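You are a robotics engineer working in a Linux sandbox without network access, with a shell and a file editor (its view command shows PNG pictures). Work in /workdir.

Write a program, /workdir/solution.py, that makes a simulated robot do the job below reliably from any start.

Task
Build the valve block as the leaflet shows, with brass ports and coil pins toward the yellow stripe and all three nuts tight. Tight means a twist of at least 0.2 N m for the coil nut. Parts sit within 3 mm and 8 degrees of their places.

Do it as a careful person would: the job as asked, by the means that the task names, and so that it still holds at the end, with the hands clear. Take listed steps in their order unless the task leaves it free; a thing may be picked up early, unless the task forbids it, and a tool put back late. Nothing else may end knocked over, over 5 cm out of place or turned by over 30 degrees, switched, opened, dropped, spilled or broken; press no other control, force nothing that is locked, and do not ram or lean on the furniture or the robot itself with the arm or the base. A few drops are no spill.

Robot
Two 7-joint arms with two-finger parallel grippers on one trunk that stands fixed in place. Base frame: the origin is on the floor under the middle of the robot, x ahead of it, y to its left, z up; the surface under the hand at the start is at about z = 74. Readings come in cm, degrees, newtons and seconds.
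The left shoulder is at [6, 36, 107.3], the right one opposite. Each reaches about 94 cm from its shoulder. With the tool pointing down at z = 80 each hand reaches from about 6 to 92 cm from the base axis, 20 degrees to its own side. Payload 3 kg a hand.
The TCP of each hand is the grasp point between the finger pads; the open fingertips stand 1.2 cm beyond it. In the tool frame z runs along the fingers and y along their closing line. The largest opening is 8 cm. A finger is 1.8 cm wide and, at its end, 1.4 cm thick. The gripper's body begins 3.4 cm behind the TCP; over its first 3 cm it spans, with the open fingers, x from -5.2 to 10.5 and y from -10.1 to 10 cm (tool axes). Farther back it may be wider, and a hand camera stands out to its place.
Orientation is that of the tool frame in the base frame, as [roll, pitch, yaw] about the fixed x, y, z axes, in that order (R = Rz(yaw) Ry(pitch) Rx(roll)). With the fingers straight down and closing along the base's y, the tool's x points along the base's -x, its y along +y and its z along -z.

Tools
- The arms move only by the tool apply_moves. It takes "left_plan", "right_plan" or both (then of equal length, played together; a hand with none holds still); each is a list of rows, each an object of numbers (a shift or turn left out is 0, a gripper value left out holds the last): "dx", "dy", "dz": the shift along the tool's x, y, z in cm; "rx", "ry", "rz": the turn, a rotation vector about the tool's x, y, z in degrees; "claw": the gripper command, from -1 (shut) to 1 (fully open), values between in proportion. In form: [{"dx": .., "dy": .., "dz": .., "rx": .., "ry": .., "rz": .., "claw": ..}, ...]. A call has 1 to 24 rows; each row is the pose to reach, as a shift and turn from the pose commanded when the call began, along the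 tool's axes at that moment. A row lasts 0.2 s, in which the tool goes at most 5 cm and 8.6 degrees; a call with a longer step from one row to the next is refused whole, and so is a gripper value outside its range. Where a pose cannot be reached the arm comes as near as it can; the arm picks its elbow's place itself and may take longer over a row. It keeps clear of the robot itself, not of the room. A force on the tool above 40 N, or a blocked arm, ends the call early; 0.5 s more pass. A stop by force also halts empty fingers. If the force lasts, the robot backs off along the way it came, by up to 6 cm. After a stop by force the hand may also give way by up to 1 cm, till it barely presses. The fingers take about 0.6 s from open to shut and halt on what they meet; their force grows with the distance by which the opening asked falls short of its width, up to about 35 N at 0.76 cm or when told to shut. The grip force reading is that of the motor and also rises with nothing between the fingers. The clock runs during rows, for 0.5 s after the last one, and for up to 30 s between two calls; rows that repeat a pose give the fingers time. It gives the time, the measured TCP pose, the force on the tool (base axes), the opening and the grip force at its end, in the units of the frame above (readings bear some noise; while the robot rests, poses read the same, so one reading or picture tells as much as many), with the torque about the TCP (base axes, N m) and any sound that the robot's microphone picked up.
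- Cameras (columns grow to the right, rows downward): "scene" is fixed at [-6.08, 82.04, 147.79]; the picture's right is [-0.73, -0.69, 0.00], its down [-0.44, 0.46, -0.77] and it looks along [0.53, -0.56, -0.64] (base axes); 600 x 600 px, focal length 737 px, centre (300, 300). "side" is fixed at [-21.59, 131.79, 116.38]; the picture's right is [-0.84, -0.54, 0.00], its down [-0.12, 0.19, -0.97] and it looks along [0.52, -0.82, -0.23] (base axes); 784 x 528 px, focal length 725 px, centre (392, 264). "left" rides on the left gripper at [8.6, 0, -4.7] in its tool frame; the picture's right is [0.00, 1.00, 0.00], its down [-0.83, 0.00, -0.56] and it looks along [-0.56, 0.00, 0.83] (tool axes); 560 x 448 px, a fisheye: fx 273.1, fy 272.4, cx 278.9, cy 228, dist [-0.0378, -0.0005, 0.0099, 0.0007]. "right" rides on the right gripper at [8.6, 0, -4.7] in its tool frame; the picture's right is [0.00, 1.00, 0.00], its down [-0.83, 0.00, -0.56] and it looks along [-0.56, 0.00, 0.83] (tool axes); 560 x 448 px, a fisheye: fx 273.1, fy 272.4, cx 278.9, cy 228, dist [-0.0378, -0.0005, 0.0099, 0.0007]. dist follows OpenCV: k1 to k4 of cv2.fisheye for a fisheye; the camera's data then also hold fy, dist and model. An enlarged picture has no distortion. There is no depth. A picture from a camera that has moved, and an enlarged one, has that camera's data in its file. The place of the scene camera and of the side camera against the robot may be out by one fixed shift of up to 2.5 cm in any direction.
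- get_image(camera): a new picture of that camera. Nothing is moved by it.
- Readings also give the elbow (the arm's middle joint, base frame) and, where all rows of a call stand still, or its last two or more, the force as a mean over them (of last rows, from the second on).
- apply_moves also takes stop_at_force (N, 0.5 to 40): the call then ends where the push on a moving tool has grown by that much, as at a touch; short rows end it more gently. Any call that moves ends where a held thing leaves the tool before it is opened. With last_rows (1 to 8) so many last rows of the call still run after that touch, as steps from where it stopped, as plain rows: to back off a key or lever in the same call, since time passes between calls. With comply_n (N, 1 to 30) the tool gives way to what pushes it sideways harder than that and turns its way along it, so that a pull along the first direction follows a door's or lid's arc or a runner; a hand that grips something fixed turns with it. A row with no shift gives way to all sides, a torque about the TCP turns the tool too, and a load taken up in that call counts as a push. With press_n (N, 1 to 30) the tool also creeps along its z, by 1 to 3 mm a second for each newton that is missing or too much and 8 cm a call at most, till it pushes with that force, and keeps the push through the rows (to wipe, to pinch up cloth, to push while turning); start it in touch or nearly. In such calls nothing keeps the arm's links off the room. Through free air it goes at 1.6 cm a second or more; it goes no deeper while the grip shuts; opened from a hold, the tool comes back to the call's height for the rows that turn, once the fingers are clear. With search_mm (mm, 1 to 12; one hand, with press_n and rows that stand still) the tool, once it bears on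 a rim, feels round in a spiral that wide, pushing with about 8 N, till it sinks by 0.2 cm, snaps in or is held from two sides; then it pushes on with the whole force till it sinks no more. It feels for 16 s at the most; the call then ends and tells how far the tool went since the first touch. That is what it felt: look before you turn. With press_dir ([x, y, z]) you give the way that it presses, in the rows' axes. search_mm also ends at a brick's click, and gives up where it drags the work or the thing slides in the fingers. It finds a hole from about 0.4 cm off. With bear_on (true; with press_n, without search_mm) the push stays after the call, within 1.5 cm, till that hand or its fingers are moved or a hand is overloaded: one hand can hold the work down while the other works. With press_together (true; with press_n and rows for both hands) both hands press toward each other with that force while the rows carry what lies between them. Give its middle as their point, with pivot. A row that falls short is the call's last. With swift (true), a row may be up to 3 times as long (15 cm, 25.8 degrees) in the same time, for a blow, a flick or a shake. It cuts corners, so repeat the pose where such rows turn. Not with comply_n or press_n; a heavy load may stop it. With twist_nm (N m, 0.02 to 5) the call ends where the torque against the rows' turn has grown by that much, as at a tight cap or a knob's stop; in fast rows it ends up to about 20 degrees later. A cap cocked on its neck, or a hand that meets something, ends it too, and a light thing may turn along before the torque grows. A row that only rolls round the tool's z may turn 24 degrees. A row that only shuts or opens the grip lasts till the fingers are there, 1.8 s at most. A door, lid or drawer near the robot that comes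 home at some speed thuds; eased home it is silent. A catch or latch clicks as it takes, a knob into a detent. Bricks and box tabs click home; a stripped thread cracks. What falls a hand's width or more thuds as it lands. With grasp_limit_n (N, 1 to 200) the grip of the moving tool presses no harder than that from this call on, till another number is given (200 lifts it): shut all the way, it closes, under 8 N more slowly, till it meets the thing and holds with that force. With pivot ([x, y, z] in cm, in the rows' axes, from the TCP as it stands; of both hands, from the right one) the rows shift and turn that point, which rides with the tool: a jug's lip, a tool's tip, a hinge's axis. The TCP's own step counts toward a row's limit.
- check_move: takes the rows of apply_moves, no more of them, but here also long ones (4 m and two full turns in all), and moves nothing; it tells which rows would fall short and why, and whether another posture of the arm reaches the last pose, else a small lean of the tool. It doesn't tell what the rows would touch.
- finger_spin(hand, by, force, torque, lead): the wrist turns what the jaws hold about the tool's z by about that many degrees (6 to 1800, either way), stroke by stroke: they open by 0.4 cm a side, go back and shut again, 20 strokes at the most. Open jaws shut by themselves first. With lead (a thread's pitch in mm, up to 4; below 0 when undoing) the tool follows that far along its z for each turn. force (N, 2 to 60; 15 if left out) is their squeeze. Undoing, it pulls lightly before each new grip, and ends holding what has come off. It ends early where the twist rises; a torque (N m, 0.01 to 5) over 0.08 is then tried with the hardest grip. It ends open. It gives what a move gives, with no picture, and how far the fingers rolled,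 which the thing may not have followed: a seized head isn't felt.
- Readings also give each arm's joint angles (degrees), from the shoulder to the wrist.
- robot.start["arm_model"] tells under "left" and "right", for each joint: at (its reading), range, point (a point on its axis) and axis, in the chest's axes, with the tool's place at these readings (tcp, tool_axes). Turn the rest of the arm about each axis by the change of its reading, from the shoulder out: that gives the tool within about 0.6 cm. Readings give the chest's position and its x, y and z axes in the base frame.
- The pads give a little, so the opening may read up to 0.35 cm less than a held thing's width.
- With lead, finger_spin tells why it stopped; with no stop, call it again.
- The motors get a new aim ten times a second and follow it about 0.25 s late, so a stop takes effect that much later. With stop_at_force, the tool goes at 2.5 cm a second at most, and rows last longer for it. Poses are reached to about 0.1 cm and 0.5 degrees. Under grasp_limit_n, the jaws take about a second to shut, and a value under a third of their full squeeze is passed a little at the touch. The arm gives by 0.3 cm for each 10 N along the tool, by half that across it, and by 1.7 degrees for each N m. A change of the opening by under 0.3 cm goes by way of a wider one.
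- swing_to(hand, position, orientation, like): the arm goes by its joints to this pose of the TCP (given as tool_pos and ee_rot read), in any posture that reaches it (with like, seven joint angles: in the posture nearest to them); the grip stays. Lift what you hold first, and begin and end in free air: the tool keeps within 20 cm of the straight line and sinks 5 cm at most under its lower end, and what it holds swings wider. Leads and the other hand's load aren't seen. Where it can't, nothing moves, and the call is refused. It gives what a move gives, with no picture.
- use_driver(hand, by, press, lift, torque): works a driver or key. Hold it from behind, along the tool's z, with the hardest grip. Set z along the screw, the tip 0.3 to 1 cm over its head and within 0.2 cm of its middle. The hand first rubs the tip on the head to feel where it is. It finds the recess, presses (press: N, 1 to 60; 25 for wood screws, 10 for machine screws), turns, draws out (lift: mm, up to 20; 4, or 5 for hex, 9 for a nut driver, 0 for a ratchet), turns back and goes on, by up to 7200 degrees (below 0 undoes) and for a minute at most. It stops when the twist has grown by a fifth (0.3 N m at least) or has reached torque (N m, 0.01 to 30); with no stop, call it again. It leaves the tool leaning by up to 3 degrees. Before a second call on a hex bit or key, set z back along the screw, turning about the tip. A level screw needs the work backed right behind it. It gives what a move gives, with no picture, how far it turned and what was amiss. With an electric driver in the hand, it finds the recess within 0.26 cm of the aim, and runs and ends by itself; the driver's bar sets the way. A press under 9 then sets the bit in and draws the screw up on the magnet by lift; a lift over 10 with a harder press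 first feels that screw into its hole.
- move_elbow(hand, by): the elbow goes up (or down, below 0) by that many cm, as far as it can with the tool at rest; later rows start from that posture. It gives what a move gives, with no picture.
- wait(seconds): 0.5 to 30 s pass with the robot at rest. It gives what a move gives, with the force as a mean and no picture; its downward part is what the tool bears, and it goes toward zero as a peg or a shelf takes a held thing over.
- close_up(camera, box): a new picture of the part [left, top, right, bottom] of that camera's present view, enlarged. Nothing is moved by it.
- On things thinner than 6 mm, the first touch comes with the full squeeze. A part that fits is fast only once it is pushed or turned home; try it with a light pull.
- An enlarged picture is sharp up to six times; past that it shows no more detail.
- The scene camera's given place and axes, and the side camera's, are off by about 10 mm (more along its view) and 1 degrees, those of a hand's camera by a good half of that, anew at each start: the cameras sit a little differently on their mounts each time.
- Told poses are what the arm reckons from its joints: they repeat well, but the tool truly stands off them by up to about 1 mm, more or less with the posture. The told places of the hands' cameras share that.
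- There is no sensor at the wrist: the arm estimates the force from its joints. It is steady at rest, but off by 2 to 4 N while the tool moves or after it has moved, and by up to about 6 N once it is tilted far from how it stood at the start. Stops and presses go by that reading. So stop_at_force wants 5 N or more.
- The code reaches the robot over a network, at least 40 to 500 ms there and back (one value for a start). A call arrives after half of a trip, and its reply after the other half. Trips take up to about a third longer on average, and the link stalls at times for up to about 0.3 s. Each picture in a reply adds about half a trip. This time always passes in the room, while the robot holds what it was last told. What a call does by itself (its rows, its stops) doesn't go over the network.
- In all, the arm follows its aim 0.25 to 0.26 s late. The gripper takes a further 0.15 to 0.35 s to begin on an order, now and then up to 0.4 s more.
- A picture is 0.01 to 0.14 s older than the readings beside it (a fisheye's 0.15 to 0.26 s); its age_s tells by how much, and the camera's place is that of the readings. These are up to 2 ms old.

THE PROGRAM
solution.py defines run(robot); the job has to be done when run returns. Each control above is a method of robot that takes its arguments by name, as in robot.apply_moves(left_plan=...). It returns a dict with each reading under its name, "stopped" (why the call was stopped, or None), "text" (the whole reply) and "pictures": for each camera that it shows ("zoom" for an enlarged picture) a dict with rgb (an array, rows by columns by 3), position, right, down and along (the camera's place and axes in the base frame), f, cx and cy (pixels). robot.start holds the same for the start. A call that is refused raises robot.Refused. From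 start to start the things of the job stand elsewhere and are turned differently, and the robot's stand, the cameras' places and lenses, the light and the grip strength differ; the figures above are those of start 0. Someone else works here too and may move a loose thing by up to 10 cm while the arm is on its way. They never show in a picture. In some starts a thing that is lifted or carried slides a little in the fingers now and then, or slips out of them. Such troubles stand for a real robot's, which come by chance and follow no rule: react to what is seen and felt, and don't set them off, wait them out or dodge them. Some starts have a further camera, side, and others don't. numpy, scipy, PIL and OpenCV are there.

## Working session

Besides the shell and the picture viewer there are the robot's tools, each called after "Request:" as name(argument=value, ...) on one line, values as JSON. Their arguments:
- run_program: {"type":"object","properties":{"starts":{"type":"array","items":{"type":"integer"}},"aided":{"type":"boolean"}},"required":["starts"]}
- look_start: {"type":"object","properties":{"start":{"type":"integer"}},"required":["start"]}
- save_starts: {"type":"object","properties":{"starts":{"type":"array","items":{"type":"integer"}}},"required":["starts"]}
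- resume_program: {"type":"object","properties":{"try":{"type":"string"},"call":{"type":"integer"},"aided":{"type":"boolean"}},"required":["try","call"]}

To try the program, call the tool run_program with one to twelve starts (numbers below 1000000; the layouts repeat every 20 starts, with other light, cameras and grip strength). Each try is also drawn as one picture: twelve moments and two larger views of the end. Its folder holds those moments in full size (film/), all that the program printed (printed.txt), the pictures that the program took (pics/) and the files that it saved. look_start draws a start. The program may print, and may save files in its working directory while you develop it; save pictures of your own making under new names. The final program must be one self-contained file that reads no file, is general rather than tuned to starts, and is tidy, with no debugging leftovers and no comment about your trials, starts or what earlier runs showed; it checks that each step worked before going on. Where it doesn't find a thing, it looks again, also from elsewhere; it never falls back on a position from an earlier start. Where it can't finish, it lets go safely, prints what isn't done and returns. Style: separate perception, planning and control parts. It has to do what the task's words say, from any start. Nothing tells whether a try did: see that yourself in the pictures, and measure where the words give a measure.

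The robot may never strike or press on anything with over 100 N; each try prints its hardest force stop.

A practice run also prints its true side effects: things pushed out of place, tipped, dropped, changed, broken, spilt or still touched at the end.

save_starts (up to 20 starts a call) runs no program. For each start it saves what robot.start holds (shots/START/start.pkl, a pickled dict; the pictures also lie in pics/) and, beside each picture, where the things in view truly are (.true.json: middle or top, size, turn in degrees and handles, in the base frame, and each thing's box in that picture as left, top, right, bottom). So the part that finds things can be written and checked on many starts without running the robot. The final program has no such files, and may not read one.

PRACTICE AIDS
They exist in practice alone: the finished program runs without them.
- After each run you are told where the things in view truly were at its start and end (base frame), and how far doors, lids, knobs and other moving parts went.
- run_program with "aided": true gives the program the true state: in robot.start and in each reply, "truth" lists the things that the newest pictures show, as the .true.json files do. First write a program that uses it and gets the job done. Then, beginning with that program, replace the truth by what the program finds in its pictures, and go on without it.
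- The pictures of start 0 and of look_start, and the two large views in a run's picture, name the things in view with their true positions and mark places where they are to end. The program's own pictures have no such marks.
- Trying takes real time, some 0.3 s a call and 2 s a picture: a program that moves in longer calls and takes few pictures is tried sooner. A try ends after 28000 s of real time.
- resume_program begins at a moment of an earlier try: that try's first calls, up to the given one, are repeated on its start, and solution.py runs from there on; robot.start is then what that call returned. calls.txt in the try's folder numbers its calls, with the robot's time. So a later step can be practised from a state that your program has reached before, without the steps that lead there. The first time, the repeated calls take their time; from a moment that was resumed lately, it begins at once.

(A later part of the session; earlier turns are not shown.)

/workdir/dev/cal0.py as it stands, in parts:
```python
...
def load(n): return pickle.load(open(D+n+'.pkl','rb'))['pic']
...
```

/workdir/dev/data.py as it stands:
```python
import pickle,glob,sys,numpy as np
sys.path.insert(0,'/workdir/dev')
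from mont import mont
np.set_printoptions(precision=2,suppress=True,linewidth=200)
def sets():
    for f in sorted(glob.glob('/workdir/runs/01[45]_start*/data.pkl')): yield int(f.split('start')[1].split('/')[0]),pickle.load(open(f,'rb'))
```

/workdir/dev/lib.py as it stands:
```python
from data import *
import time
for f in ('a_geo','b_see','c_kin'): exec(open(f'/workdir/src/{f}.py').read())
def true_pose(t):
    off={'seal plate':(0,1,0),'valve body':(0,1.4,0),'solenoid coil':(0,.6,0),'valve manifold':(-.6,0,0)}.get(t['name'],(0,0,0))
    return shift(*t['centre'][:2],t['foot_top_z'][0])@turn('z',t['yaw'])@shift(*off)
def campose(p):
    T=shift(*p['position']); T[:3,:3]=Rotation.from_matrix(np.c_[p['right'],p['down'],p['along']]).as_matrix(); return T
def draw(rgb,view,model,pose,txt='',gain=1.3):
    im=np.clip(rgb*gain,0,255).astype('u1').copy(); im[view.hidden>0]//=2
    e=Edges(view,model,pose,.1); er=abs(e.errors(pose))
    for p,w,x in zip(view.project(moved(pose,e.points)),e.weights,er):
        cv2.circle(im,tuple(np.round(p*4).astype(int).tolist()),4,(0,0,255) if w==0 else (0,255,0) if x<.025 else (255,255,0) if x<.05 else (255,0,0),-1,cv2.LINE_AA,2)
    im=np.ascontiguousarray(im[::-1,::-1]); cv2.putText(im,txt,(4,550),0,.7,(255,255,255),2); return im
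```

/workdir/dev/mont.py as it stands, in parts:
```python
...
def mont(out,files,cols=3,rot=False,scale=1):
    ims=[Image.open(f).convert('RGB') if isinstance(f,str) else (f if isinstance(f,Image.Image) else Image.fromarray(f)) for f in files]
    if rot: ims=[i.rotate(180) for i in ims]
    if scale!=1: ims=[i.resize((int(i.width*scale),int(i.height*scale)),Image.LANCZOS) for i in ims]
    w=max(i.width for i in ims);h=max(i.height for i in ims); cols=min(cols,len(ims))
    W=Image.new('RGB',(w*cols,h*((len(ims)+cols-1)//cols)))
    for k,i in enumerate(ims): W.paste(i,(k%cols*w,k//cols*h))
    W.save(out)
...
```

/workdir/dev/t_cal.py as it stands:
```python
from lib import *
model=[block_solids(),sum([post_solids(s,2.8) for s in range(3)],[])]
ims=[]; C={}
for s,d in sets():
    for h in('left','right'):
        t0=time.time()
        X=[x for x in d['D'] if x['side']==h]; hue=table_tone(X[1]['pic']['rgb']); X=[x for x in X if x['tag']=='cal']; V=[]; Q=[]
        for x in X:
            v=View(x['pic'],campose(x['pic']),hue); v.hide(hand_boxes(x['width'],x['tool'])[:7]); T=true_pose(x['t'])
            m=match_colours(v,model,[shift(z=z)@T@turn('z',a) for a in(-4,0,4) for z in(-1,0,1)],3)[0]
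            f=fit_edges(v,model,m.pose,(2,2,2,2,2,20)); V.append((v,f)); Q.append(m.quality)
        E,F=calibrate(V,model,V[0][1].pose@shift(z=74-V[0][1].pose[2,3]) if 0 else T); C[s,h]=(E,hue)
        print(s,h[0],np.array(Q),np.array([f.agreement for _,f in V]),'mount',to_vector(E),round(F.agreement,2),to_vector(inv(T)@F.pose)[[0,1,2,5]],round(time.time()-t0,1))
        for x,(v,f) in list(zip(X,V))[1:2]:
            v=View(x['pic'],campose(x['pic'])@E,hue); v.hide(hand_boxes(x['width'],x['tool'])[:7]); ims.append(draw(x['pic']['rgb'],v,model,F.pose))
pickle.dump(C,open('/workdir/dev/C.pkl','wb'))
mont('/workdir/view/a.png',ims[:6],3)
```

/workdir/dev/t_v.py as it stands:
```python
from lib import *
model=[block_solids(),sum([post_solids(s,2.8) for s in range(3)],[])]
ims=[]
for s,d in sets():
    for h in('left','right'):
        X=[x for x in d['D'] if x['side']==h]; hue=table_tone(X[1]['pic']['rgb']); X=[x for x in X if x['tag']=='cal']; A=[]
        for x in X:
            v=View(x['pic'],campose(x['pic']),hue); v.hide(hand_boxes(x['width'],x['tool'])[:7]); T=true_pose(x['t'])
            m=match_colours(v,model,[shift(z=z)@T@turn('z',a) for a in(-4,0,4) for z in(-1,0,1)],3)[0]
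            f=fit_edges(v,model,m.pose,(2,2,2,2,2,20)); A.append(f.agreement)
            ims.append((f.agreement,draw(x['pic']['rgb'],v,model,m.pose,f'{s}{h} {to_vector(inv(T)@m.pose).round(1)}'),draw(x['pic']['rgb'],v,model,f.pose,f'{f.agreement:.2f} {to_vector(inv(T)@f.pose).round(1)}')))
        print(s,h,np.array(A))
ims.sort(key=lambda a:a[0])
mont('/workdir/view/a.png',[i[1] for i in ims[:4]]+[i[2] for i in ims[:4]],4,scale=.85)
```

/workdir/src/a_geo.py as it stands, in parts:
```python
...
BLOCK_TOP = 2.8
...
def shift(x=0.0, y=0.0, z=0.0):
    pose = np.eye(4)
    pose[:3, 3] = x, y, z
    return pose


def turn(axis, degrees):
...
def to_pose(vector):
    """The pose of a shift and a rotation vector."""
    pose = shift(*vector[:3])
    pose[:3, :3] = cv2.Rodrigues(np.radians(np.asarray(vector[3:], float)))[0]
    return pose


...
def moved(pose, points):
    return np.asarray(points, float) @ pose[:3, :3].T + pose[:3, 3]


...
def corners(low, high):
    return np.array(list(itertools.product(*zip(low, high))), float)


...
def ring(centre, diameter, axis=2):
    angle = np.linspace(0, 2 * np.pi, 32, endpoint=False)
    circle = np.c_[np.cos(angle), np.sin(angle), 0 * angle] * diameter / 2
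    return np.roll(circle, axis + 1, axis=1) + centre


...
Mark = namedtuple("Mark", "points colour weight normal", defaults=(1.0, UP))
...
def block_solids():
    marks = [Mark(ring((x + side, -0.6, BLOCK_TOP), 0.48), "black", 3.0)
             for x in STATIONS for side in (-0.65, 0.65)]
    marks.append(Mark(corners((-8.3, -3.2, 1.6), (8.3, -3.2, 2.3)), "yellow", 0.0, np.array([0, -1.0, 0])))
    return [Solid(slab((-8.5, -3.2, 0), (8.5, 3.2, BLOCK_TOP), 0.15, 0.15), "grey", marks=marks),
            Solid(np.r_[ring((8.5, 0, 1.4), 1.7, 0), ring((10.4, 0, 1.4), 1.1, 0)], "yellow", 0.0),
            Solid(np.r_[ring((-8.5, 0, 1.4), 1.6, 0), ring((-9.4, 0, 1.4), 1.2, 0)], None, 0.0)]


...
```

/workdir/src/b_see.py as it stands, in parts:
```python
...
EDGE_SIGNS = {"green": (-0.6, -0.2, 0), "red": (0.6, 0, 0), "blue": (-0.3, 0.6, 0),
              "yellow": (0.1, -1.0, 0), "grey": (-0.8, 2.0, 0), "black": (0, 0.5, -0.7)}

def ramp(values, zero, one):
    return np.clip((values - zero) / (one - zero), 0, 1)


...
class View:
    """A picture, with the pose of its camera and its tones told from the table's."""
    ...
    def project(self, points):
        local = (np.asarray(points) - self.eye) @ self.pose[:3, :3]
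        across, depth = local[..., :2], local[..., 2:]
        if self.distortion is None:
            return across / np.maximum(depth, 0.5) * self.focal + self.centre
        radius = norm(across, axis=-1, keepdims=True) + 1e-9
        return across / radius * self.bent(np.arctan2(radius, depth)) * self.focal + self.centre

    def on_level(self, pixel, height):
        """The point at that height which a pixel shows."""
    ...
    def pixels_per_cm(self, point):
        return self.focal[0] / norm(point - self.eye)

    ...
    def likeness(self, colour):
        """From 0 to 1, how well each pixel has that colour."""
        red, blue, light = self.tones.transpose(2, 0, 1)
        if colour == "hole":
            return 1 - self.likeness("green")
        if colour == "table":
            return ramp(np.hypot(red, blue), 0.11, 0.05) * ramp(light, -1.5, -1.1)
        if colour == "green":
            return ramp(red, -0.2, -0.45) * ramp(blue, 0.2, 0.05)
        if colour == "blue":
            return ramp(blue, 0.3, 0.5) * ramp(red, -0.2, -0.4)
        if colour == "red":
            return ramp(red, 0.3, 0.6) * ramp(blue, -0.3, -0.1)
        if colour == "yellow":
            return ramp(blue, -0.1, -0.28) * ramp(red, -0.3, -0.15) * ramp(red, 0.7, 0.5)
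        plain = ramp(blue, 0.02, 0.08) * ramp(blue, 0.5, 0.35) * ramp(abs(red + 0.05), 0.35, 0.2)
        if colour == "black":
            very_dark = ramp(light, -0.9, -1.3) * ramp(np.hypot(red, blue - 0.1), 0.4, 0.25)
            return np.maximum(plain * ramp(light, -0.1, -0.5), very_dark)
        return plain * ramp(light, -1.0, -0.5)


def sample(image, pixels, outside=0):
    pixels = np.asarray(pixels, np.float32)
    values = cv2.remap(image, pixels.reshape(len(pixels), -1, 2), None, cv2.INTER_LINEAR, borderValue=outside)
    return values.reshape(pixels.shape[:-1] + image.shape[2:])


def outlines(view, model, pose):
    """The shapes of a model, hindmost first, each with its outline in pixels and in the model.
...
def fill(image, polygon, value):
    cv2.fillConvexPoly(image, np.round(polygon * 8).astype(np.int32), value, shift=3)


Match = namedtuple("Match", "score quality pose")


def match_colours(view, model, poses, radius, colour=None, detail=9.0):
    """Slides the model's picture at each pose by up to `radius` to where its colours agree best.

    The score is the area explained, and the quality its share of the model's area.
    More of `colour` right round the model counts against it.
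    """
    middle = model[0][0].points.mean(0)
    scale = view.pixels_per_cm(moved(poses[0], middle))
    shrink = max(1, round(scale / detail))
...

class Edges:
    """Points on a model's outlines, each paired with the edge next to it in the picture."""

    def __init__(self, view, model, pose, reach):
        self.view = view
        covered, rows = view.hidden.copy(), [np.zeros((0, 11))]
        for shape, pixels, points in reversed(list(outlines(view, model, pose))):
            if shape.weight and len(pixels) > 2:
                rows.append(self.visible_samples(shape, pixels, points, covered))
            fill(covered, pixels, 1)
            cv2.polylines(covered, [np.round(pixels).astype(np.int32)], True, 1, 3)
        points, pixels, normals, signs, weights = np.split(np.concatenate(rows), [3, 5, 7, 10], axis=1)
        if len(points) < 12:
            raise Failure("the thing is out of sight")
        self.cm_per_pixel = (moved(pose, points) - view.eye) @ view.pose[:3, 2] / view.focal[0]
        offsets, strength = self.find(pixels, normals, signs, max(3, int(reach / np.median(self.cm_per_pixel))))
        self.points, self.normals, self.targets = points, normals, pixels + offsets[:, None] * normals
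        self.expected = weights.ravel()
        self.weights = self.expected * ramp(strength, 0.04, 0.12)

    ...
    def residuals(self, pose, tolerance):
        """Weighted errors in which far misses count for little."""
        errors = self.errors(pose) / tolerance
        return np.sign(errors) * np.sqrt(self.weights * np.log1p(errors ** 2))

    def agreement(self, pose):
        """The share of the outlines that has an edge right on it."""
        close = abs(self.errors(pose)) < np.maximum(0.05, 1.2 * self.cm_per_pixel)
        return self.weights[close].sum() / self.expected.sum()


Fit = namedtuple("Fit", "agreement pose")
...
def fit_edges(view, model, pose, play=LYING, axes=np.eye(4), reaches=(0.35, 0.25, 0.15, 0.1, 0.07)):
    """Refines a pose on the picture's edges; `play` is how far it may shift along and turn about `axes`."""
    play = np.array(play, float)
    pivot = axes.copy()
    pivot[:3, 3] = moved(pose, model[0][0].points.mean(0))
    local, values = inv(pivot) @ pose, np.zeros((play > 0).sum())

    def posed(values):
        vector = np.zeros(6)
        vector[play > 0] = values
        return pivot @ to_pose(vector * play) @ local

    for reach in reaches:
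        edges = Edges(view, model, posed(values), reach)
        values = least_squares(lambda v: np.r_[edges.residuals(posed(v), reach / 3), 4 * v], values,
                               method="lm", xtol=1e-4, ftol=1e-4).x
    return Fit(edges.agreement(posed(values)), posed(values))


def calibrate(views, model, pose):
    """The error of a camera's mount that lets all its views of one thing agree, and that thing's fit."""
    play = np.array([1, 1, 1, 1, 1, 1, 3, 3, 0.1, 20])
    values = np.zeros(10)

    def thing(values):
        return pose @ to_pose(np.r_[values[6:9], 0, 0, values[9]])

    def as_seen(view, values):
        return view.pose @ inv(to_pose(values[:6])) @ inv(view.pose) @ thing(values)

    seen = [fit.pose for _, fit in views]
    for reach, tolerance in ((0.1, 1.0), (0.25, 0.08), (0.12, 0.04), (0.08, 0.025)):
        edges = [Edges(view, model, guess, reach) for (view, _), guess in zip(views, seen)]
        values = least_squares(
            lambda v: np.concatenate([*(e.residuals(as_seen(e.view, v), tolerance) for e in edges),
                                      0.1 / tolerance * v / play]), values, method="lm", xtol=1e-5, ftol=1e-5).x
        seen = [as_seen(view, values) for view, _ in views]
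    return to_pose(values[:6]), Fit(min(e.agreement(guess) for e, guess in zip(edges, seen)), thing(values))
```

View /workdir/view/a.png

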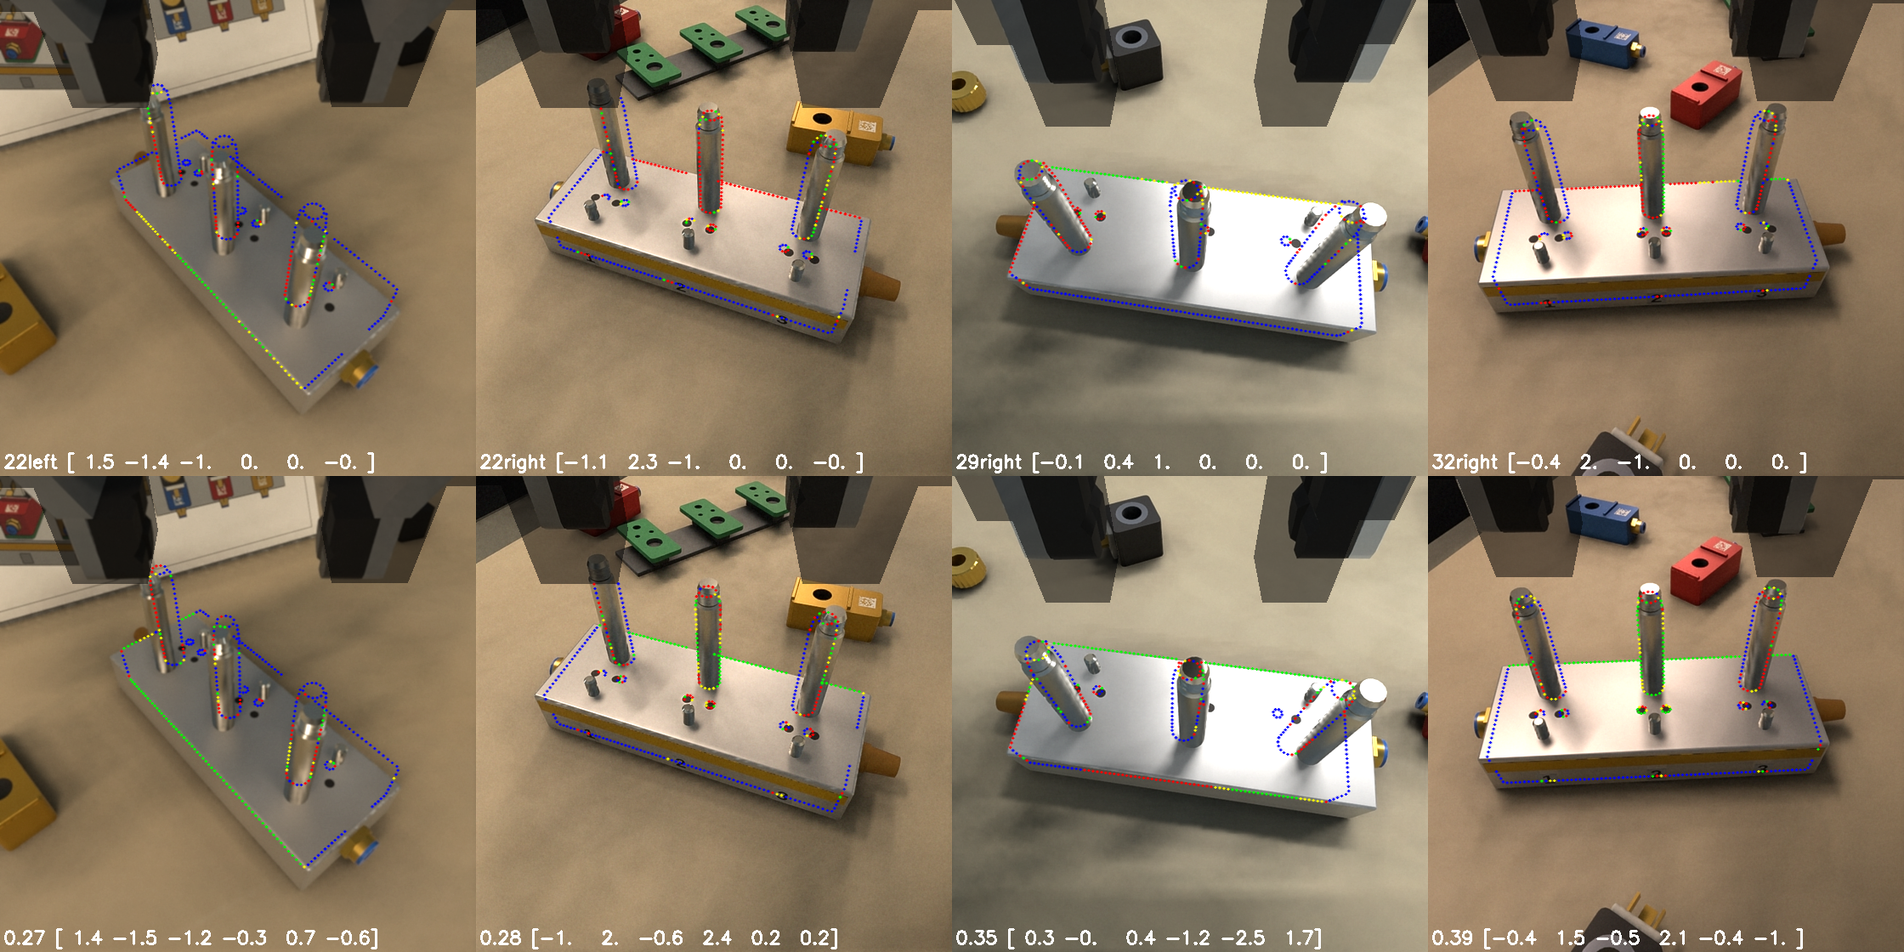

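```bash
cd /workdir && python3 - <<'E'
s=open('src/b_see.py').read()
a=s.index('def match_colours'); b=s.index('class Edges')
new='''def edge_directions(image):
    """Two layers that agree between two pictures where both have an edge running the same way."""
    image = cv2.GaussianBlur(image.astype(np.float32), (0, 0), 0.7)
    dx, dy = (np.atleast_3d(cv2.Sobel(image, -1, 1 - k, k)) / 4 for k in (0, 1))
    energy = (dx ** 2 + dy ** 2).sum(2) + 1e-9
    weight = ramp(np.sqrt(energy), 0.04, 0.16) / energy
    return [(dx ** 2 - dy ** 2).sum(2) * weight, 2 * (dx * dy).sum(2) * weight]


def match_model(view, model, poses, radius, colour=None, detail=9.0):
    """Slides the model's picture at each pose by up to `radius` to where its colours and edges agree best.

    The score is the area explained, and the quality its share of what could be explained.
    More of `colour` right round the model counts against it.
    """
    middle = model[0][0].points.mean(0)
    scale = view.pixels_per_cm(moved(poses[0], middle))
    shrink = max(1, round(scale / detail))
    reach, border, rim = int(radius * scale / shrink) + 1, 250, int(0.7 * scale / shrink) + 2
    names = sorted({shape.colour for group in model for solid in group for shape in (solid, *solid.marks)} - {None})

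    def reduced(image):
        return cv2.resize(image.astype(np.float32), None, fx=1 / shrink, fy=1 / shrink, interpolation=cv2.INTER_AREA)

    shown = cv2.erode(reduced(view.hidden == 0), None)
    votes = [reduced(2 * view.likeness(name) - 1) for name in names] + edge_directions(reduced(view.tones * (2, 2, 1)))
    votes = [np.pad(vote * shown, border) for vote in votes + ([reduced(view.likeness(colour))] if colour else [])]
    matches = []
    for pose in poses:
        shapes = [(shape, (pixels + 0.5) / shrink - 0.5 + border) for shape, pixels, _ in outlines(view, model, pose)]
        every = np.concatenate([pixels for _, pixels in shapes])
        low, high = every.min(0).astype(int) - rim, every.max(0).astype(int) + rim + 2
        if low.min() < reach or (high + reach > votes[0].shape[::-1]).any():
            continue
        labels = np.zeros((high - low)[::-1], np.uint8)
        for shape, pixels in shapes:
            fill(labels, pixels - low, (names + [None]).index(shape.colour) + 1)
        masks = [labels == index + 1 for index in range(len(names) + 1)]
        templates = masks[:-1] + [1.5 * layer for layer in edge_directions(0.2 * np.dstack(masks))]
        most = sum(mask.sum() for mask in masks[:-1]) + np.hypot(*templates[-2:]).sum()
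        distance = cv2.distanceTransform((labels == 0).astype(np.uint8), cv2.DIST_L2, 3)
        templates.append(-0.5 * ((distance > 1) & (distance <= rim)))
        window = np.s_[low[1] - reach:high[1] + reach, low[0] - reach:high[0] + reach]
        scores = sum(cv2.matchTemplate(vote[window], template.astype(np.float32), cv2.TM_CCORR)
                     for vote, template in zip(votes, templates))
        _, best, _, where = cv2.minMaxLoc(scores)
        centre = moved(pose, middle)
        target = view.on_level(view.project(centre) + (np.array(where) - reach) * shrink, centre[2])
        matches.append(Match(best * (shrink / scale) ** 2, best / most, shift(*(target - centre)) @ pose))
    return sorted(matches, key=lambda match: -match.score)


'''
s=s[:a]+new+s[b:]
s=s.replace('''Match = namedtuple("Match", "score quality pose")


def edge_directions''','def edge_directions').replace('def match_model','Match = namedtuple("Match", "score quality pose")\n\n\ndef match_model')
open('src/b_see.py','w').write(s)
E
cd dev; sed -i 's/match_colours/match_model/; s/for a in(-4,0,4) for z in(-1,0,1)/for a in(-4.5,-1.5,1.5,4.5) for z in np.linspace(-2.1,2.1,7)/' t_v.py t_cal.py; time python3 t_v.py
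```

```text
25 left [0.95 0.82 0.8  0.92]
25 right [0.93 0.94 0.87 0.89]
21 left [0.96 0.78 0.8 ]
21 right [0.78 0.83 0.89]
22 left [0.88 0.77 0.88 0.7 ]
22 right [0.97 0.32]
26 left [0.86 0.75 0.86 0.82]
26 right [0.95 0.93 0.85 0.81]
29 left [0.74 0.9  0.87]
29 right [0.94 0.91 0.74 0.7 ]
32 left [0.95 0.96 0.96 0.89]
32 right [0.96 0.58 0.96 0.88]
33 left [0.77 0.63 0.74 0.3 ]
33 right [0.8  0.71 0.66]
35 left [0.97 0.84 0.83 0.91]
35 right [0.96 0.96 0.83 0.48]
37 left [0.87 0.79 0.87 0.88]
37 right [0.9  0.81 0.7 ]
real	0m43.712s
user	0m43.406s
sys	0m0.446s
```

View /workdir/view/a.png

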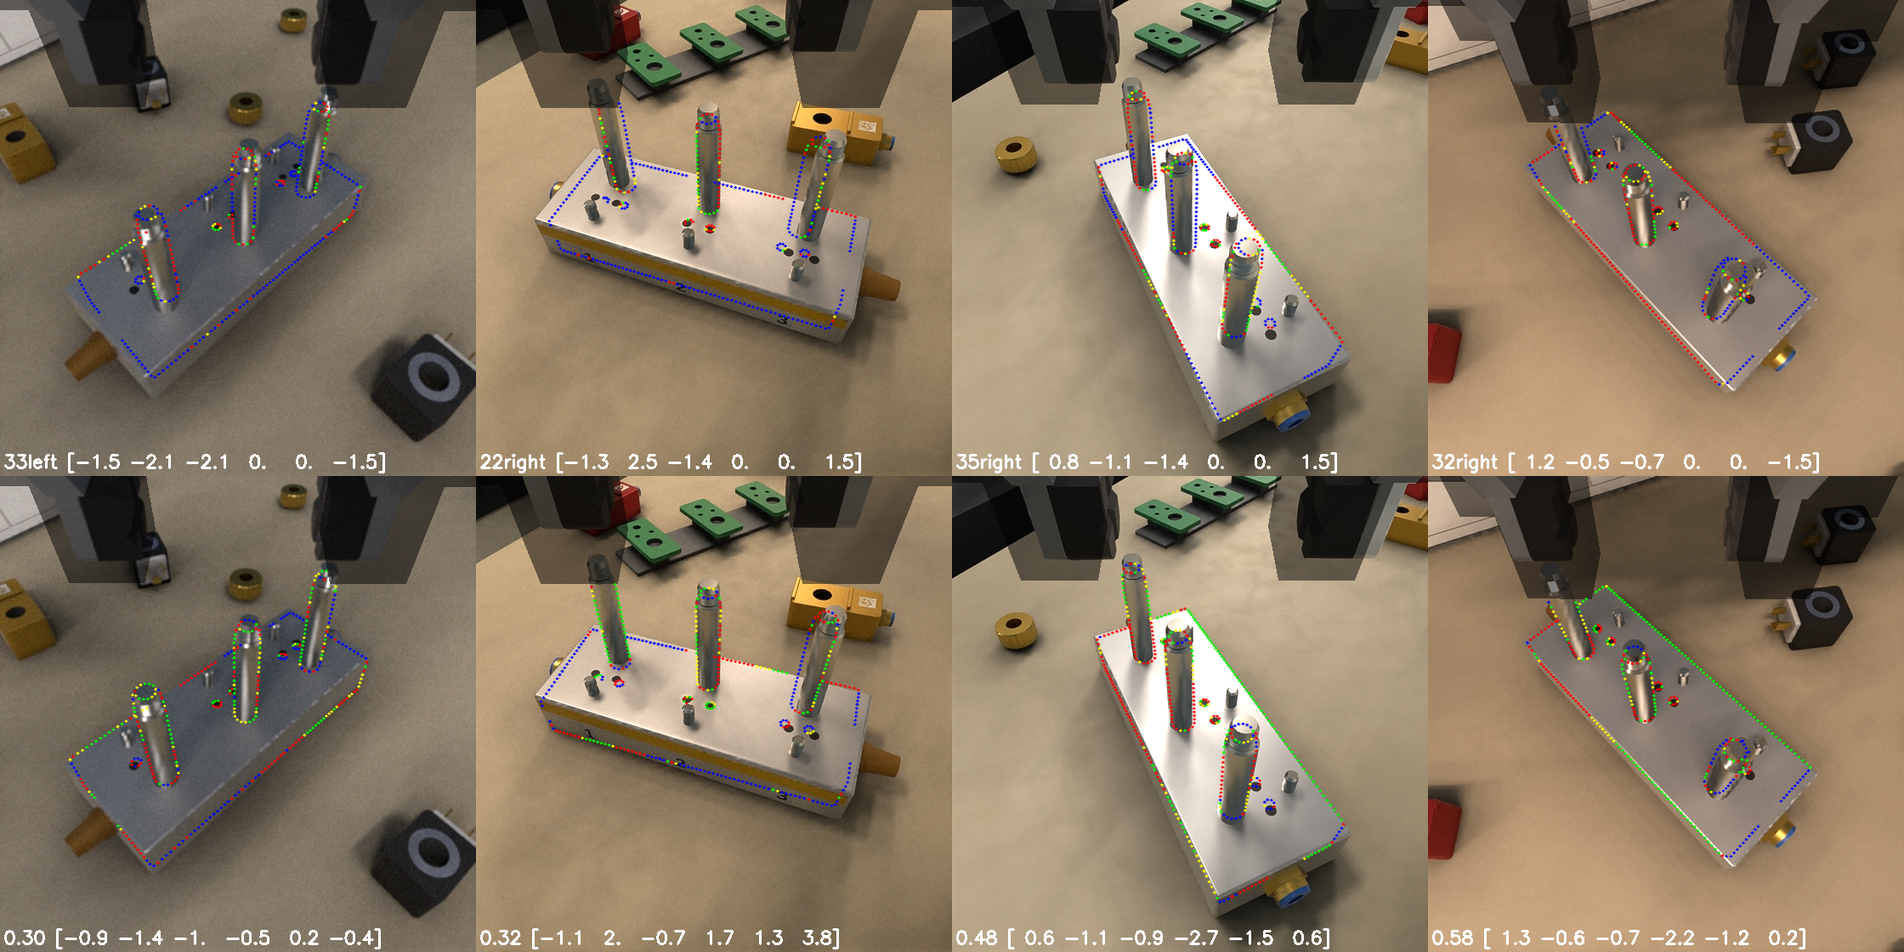

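```bash
cd /workdir && python3 - <<'E'
s=open('src/a_geo.py').read()
s=s.replace('''    marks = [Mark(ring((x + side, -0.6, BLOCK_TOP), 0.48), "black", 3.0)
             for x in STATIONS for side in (-0.65, 0.65)]
''','''    marks = [Mark(corners((-8.45, -3.15, BLOCK_TOP), (8.45, 3.15, BLOCK_TOP)), "grey", 0.0)]
    marks += [Mark(ring((x + side, -0.6, BLOCK_TOP), 0.48), "black", 3.0)
              for x in STATIONS for side in (-0.65, 0.65)]
''').replace('0.15, 0.15), "grey", marks=marks)','0.15, 0.15), "metal", marks=marks)')
open('src/a_geo.py','w').write(s)
s=open('src/b_see.py').read()
s=s.replace('"grey": (-0.8, 2.0, 0)','"metal": (-0.8, 2.0, 0)')
s=s.replace('''        if colour == "table":''','''        if colour == "metal":
            return 0.5 + 0.3 * self.likeness("grey")
        if colour == "table":''')
open('src/b_see.py','w').write(s)
s=open('dev/t_v.py').read()
import re
a=s.index("            m=match_model"); b=s.index("            f=fit_edges")
s=s[:a]+'''            P=T
            for span in (1,.4):
                ray=v.eye-P[:3,3]; ray/=norm(ray)
                m=match_model(v,model,[shift(*ray*z*span)@P@turn('z',a*span) for a in(-4,0,4) for z in (0,-2,-1,1,2)],3*span)[0]; P=m.pose
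'''+s[b:]
open('dev/t_v.py','w').write(s)
E
cd dev; time python3 t_v.py
```

```text
25 left [0.92 0.75 0.74 0.88]
25 right [0.89 0.92 0.83 0.89]
21 left [0.93 0.66 0.74]
21 right [0.73 0.76 0.85]
22 left [0.59 0.61 0.63 0.64]
22 right [0.94 0.89]
26 left [0.73 0.61 0.72 0.79]
26 right [0.91 0.9  0.8  0.77]
29 left [0.62 0.87 0.83]
29 right [0.89 0.88 0.65 0.62]
32 left [0.91 0.93 0.93 0.86]
32 right [0.94 0.82 0.9  0.86]
33 left [0.58 0.49 0.52 0.56]
33 right [0.67 0.58 0.58]
35 left [0.94 0.76 0.76 0.88]
35 right [0.92 0.91 0.62 0.63]
37 left [0.74 0.63 0.8  0.83]
37 right [0.84 0.66 0.61]
real	0m48.929s
user	0m48.669s
sys	0m0.412s
```

View /workdir/view/a.png

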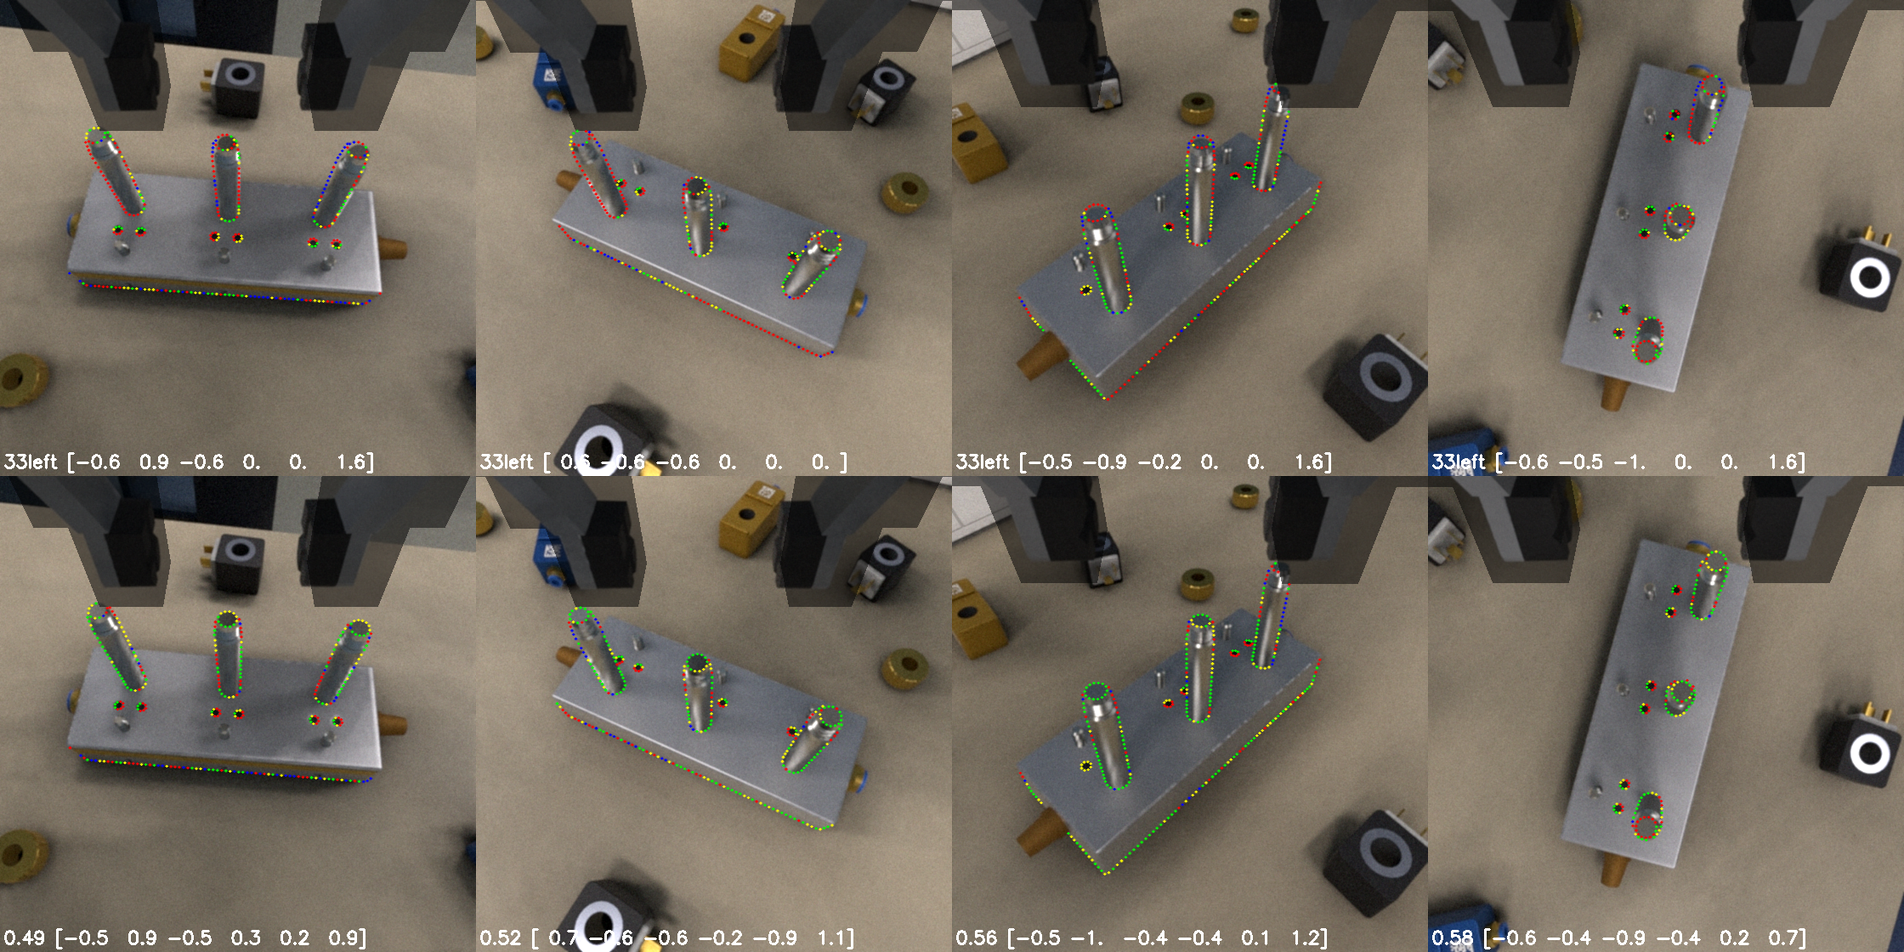

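```bash
cd /workdir && python3 - <<'E'
s=open('src/b_see.py').read()
s=s.replace('''            fill(covered, pixels, 1)
            cv2.polylines(covered, [np.round(pixels).astype(np.int32)], True, 1, 3)
''','''            if isinstance(shape, Solid):
                fill(covered, pixels, 1)
                cv2.polylines(covered, [np.round(pixels).astype(np.int32)], True, 1, 3)
''')
a=s.index('def calibrate')
s=s[:a]+'''def calibrate(sightings, model, pose):
    """The error of a camera's mount that lets all its views of one thing agree, and that thing's fit.

    Each sighting is a view with the pose at which the thing seems to be in it.
    """
    play = np.r_[np.ones(6), 3, 3, 0.05, 20, np.tile([0.05, 0.05, 0.05, 0.07, 0.07, 0.07], len(sightings))]
    values = np.zeros(len(play))

    def thing(values):
        x, y, z, yaw = (values * play)[6:10]
        return pose @ shift(x, y, z) @ turn("z", yaw)

    def as_seen(values):
        mount_error, arm_errors = (values * play)[:6], (values * play)[10:].reshape(-1, 6)
        return [view.pose @ inv(view.pose @ to_pose(mount_error + arm_error)) @ thing(values)
                for (view, _), arm_error in zip(sightings, arm_errors)]

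    seen = [guess for _, guess in sightings]
    for reach, tolerance in ((0.08, 3.0), (0.08, 0.3), (0.1, 0.04), (0.08, 0.025)):
        edges = [Edges(view, model, guess, reach) for (view, _), guess in zip(sightings, seen)]
        values = least_squares(
            lambda v: np.concatenate([0.1 / tolerance * v, *(e.residuals(p, tolerance) for e, p in zip(edges, as_seen(v)))]),
            values, xtol=1e-4, ftol=1e-5).x
        if tolerance < 1:
            seen = as_seen(values)
    return to_pose(values[:6]), Fit(min(e.agreement(guess) for e, guess in zip(edges, seen)), thing(values))
'''
s=s.replace('''values,
                               method="lm", xtol=1e-4, ftol=1e-4).x''','''values,
                               xtol=1e-4, ftol=1e-4).x''')
open('src/b_see.py','w').write(s)
s=open('dev/t_cal.py').read()
a=s.index("            m=match_model"); b=s.index("            f=fit_edges")
s=s[:a]+'''            P=T
            for span in (1,.4):
                ray=v.eye-P[:3,3]; ray/=norm(ray)
                m=match_model(v,model,[shift(*ray*z*span)@P@turn('z',a*span) for a in(-4,0,4) for z in (0,-2,-1,1,2)],3*span)[0]; P=m.pose
'''+s[b:]
s=s.replace("calibrate(V,model,V[0][1].pose@shift(z=74-V[0][1].pose[2,3]) if 0 else T)","calibrate([(v,f.pose) for v,f in V],model,T@shift(.5,-.5,0)@turn('z',2))")
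open('dev/t_cal.py','w').write(s)
E
cd dev; time python3 t_cal.py
```

```text
25 l [0.92 0.86 0.85 0.8 ] [0.95 0.81 0.79 0.92] mount [-0.08 -0.22  0.68 -0.72  0.43  0.39] 0.79 [-0.02 -0.03  0.01 -0.06] 4.3
25 r [0.93 0.85 0.84 0.81] [0.93 0.78 0.87 0.77] mount [ 0.63 -0.47  0.28  0.32 -0.26 -0.19] 0.77 [ 0.05 -0.05 -0.01 -0.15] 4.7
21 l [0.92 0.85 0.84] [0.96 0.77 0.79] mount [0.27 0.   0.63 0.36 0.01 0.3 ] 0.78 [ 0.04  0.03  0.   -0.16] 3.3
21 r [0.84 0.87 0.84] [0.78 0.82 0.89] mount [ 0.05 -0.21  0.76 -0.24 -0.21  0.21] 0.77 [ 0.03 -0.07  0.    0.14] 3.2
22 l [0.93 0.89 0.85 0.77] [0.87 0.76 0.63 0.72] mount [-0.1   0.11 -0.98  0.7   0.06 -0.19] 0.64 [-0.    0.   -0.    0.21] 4.2
22 r [0.9  0.78] [0.96 0.9 ] mount [-0.09 -0.94 -0.53  0.44 -0.42  0.43] 0.9 [-0.06  0.02  0.   -0.31] 2.0
26 l [0.93 0.85 0.84 0.82] [0.85 0.75 0.85 0.81] mount [0.26 0.04 0.58 0.04 0.36 0.3 ] 0.68 [ 0.01 -0.06  0.01 -0.19] 4.4
26 r [0.93 0.85 0.86 0.83] [0.94 0.91 0.84 0.81] mount [-0.49  0.22 -1.15  0.07  0.59 -0.38] 0.8 [ 0.02  0.03 -0.01  0.28] 4.1
29 l [0.86 0.84 0.8 ] [0.74 0.89 0.86] mount [ 0.08 -0.2   1.56  0.23 -0.3   0.75] 0.73 [-0.06 -0.    0.01  0.09] 3.2
29 r [0.91 0.82 0.85 0.82] [0.94 0.9  0.74 0.7 ] mount [ 0.31  0.07  1.87  0.27 -0.17  0.25] 0.7 [-0.    0.12  0.    0.17] 3.7
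32 l [0.93 0.9  0.91 0.78] [0.95 0.95 0.96 0.89] mount [-0.3   0.12  0.72 -0.03 -0.12 -0.16] 0.89 [-0.01  0.02  0.01 -0.03] 4.2
32 r [0.93 0.86 0.88 0.8 ] [0.95 0.86 0.95 0.88] mount [-0.6  -0.77 -0.23 -0.09  0.22 -0.35] 0.86 [-0.01 -0.02 -0.01 -0.06] 4.4
33 l [0.9  0.82 0.81 0.75] [0.77 0.59 0.73 0.67] mount [-0.13 -0.35 -0.84  0.63 -0.7   0.1 ] 0.61 [-0.07  0.08  0.01  0.67] 4.5
33 r [0.82 0.86 0.84] [0.8  0.7  0.69] mount [ 0.31  0.09 -0.86  0.04  0.18  0.03] 0.62 [-0.03  0.08  0.    0.33] 3.3
35 l [0.91 0.82 0.83 0.83] [0.97 0.82 0.82 0.9 ] mount [-0.91  0.18  0.23 -0.23  0.07  0.63] 0.82 [ 0.04  0.1  -0.01  0.04] 4.6
35 r [0.93 0.88 0.86 0.79] [0.95 0.95 0.81 0.7 ] mount [ 0.35 -0.17  0.08 -0.51  0.67 -0.01] 0.7 [ 0.02  0.05  0.02 -0.11] 4.6
37 l [0.9  0.83 0.8  0.82] [0.87 0.77 0.86 0.87] mount [-0.05  0.23  0.07  0.49 -0.01  0.39] 0.75 [ 0.01  0.12 -0.01 -0.95] 4.6
37 r [0.83 0.85 0.84] [0.89 0.8  0.69] mount [-0.55  0.58  0.37 -0.31 -0.18  0.16] 0.69 [-0.03  0.05 -0.   -0.89] 3.2
real	1m14.193s
user	1m23.801s
sys	0m0.421s
```

```bash
cd /workdir/dev && python3 - <<'E'
from lib import *
ims=[]
for s,d in sets():
    if s in (22,33,37):
        ims+=[x['pic']['rgb'][::-1,::-1] for x in d['D'] if x['tag']=='wide']
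    print(s,[(t['centre'],t['yaw'],t['size']) for t in d['truth'] if t['name']=='leaflet'], d['start']['left_tool_pos'],d['start']['right_tool_pos'])
mont('/workdir/view/a.png',ims,4,scale=.85)
import glob
P=[pickle.load(open(f,'rb')) for f in glob.glob('/workdir/shots/*/start.pkl')]
for h in('left','right'):
    X=np.array([p[h+'_tool_pos'] for p in P]); print(X.min(0),X.max(0))
E
```

```text
25 [([88.6, 18.0, 87.3], -86.0, [42.0, 19.3, 26.5])] [61.91, 26.5, 99.86] [54.3, -31.23, 99.99]
21 [([78.7, 22.4, 87.3], -90.0, [42.0, 19.3, 26.5])] [55.54, 16.89, 102.83] [55.33, -23.17, 104.08]
22 [([86.7, 26.9, 87.3], -91.0, [42.0, 19.3, 26.5])] [51.67, 22.45, 105.27] [55.34, -20.5, 102.58]
26 [([81.7, 11.5, 87.3], -81.0, [42.0, 19.3, 26.5])] [46.36, 22.96, 104.6] [60.0, -23.22, 98.65]
29 [([78.8, -7.7, 87.3], -84.0, [42.0, 19.3, 26.5])] [64.8, 3.27, 108.28] [40.22, -37.57, 103.55]
32 [([83.0, 5.9, 87.3], -81.0, [42.0, 19.3, 26.5])] [40.8, 4.38, 105.13] [42.96, -40.84, 101.45]
33 [] [56.08, 19.46, 101.3] [48.81, -24.39, 98.8]
35 [([76.3, 14.0, 87.3], -85.0, [42.0, 19.3, 26.5])] [54.45, 17.55, 99.3] [56.9, -31.84, 105.85]
37 [([89.8, 15.8, 87.3], -84.0, [42.0, 19.3, 26.5])] [57.43, 31.73, 99.27] [65.03, -18.45, 103.86]
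[46.78 -2.16 99.47] [ 68.14  34.41 108.88]
[ 34.01 -43.36  99.49] [ 65.57 -16.97 108.81]
```

View /workdir/view/a.png

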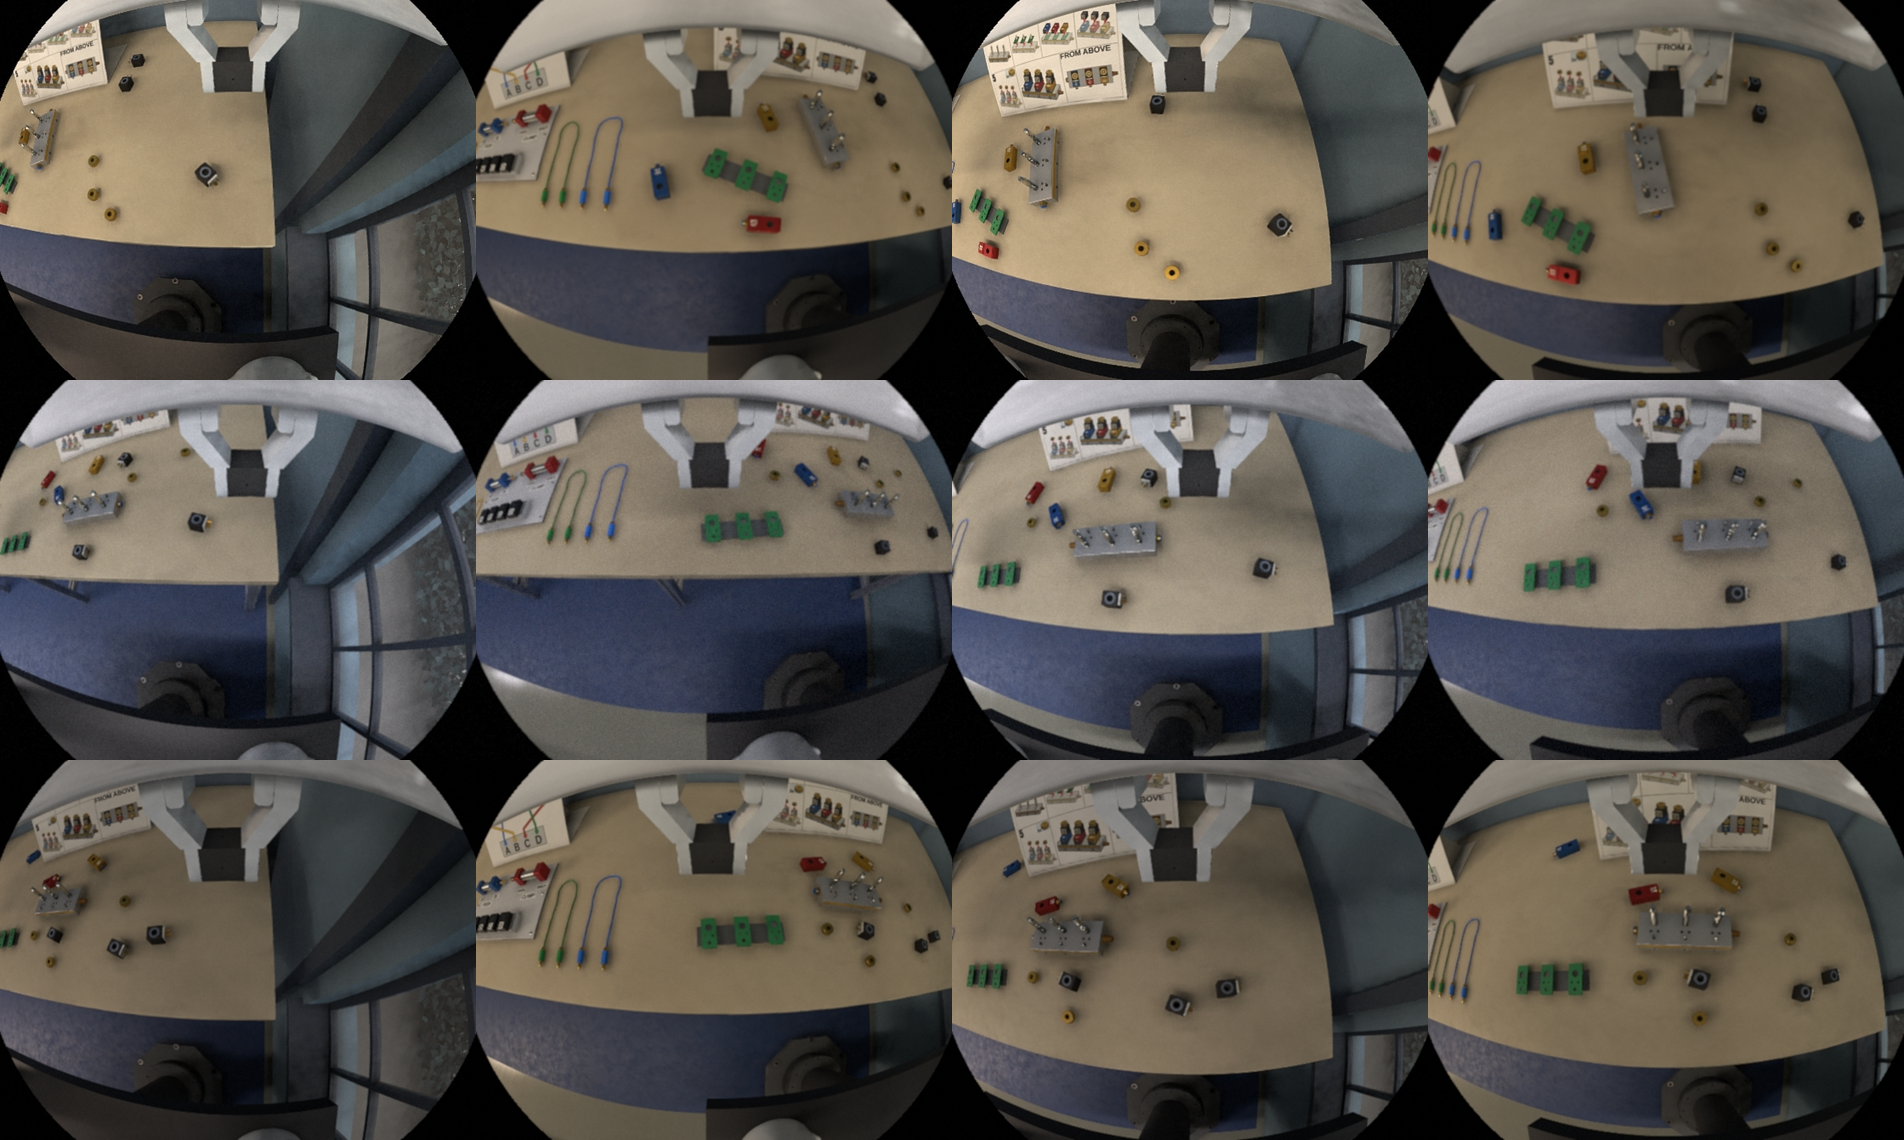

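```bash
cd /workdir/dev && python3 - <<'E'
from lib import *
C=pickle.load(open('C.pkl','rb')); ims=[]
for s,d in sets():
    L=[t for t in d['truth'] if t['name']=='leaflet']
    if s==21: print([t for t in d['truth'] if 'seal' in t['name']][:2], {t['name'] for t in d['truth']},[t for t in d['truth'] if 'rest' in t['name']])
    if s not in (21,35): continue
    S=true_pose(L[0])@shift(0,-9.65,0)@turn('x',-28)
    for x in [x for x in d['D'] if x['tag']=='wide'][2:]:
        E,hue=C[s,x['side']]; v=View(x['pic'],campose(x['pic'])@E,hue)
        u,w=np.meshgrid(np.arange(-24,24,.0625),np.arange(32,-3,-.0625)); P=moved(S,np.dstack([u,0*u,w]))
        im=np.clip(sample(x['pic']['rgb'],v.project(P))*1.3,0,255).astype('u1')
        for a in range(-20,21,5):
            for b in range(0,31,5): cv2.circle(im,((a+24)*16,(32-b)*16),2,(255,0,255),-1)
        ims.append(im); T=sample(v.tones,v.project(moved(S,np.c_[np.linspace(-19,19,9),np.zeros(9),np.ones(9)*1.6]))); print(np.median(T,0))
mont('/workdir/view/a.png',ims,2)
E
```

```text
[{'name': 'seal plate', 'centre': [48.3, 45.2, 75.6], 'size': [2.8, 6.0, 0.4], 'yaw': -111.0, 'tilt': 0, 'foot_top_z': [75.4, 75.8]}, {'name': 'seal plate', 'centre': [46.0, 39.4, 75.6], 'size': [2.8, 6.0, 0.4], 'yaw': -111.0, 'tilt': 0, 'foot_top_z': [75.4, 75.8]}] {'leaflet', 'valve body', 'seal rest', 'solenoid coil', 'coil nut', 'valve manifold', 'seal plate', 'blue plug'} [{'name': 'seal rest', 'centre': [46.0, 39.4, 74.7], 'size': [17.0, 4.0, 1.4], 'yaw': -111.0, 'tilt': 0, 'foot_top_z': [74.0, 75.4]}]
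[-0.04  0.1   0.19]
[-0.04  0.1   0.21]
[-0.05  0.1   0.23]
[-0.05  0.1   0.19]
```

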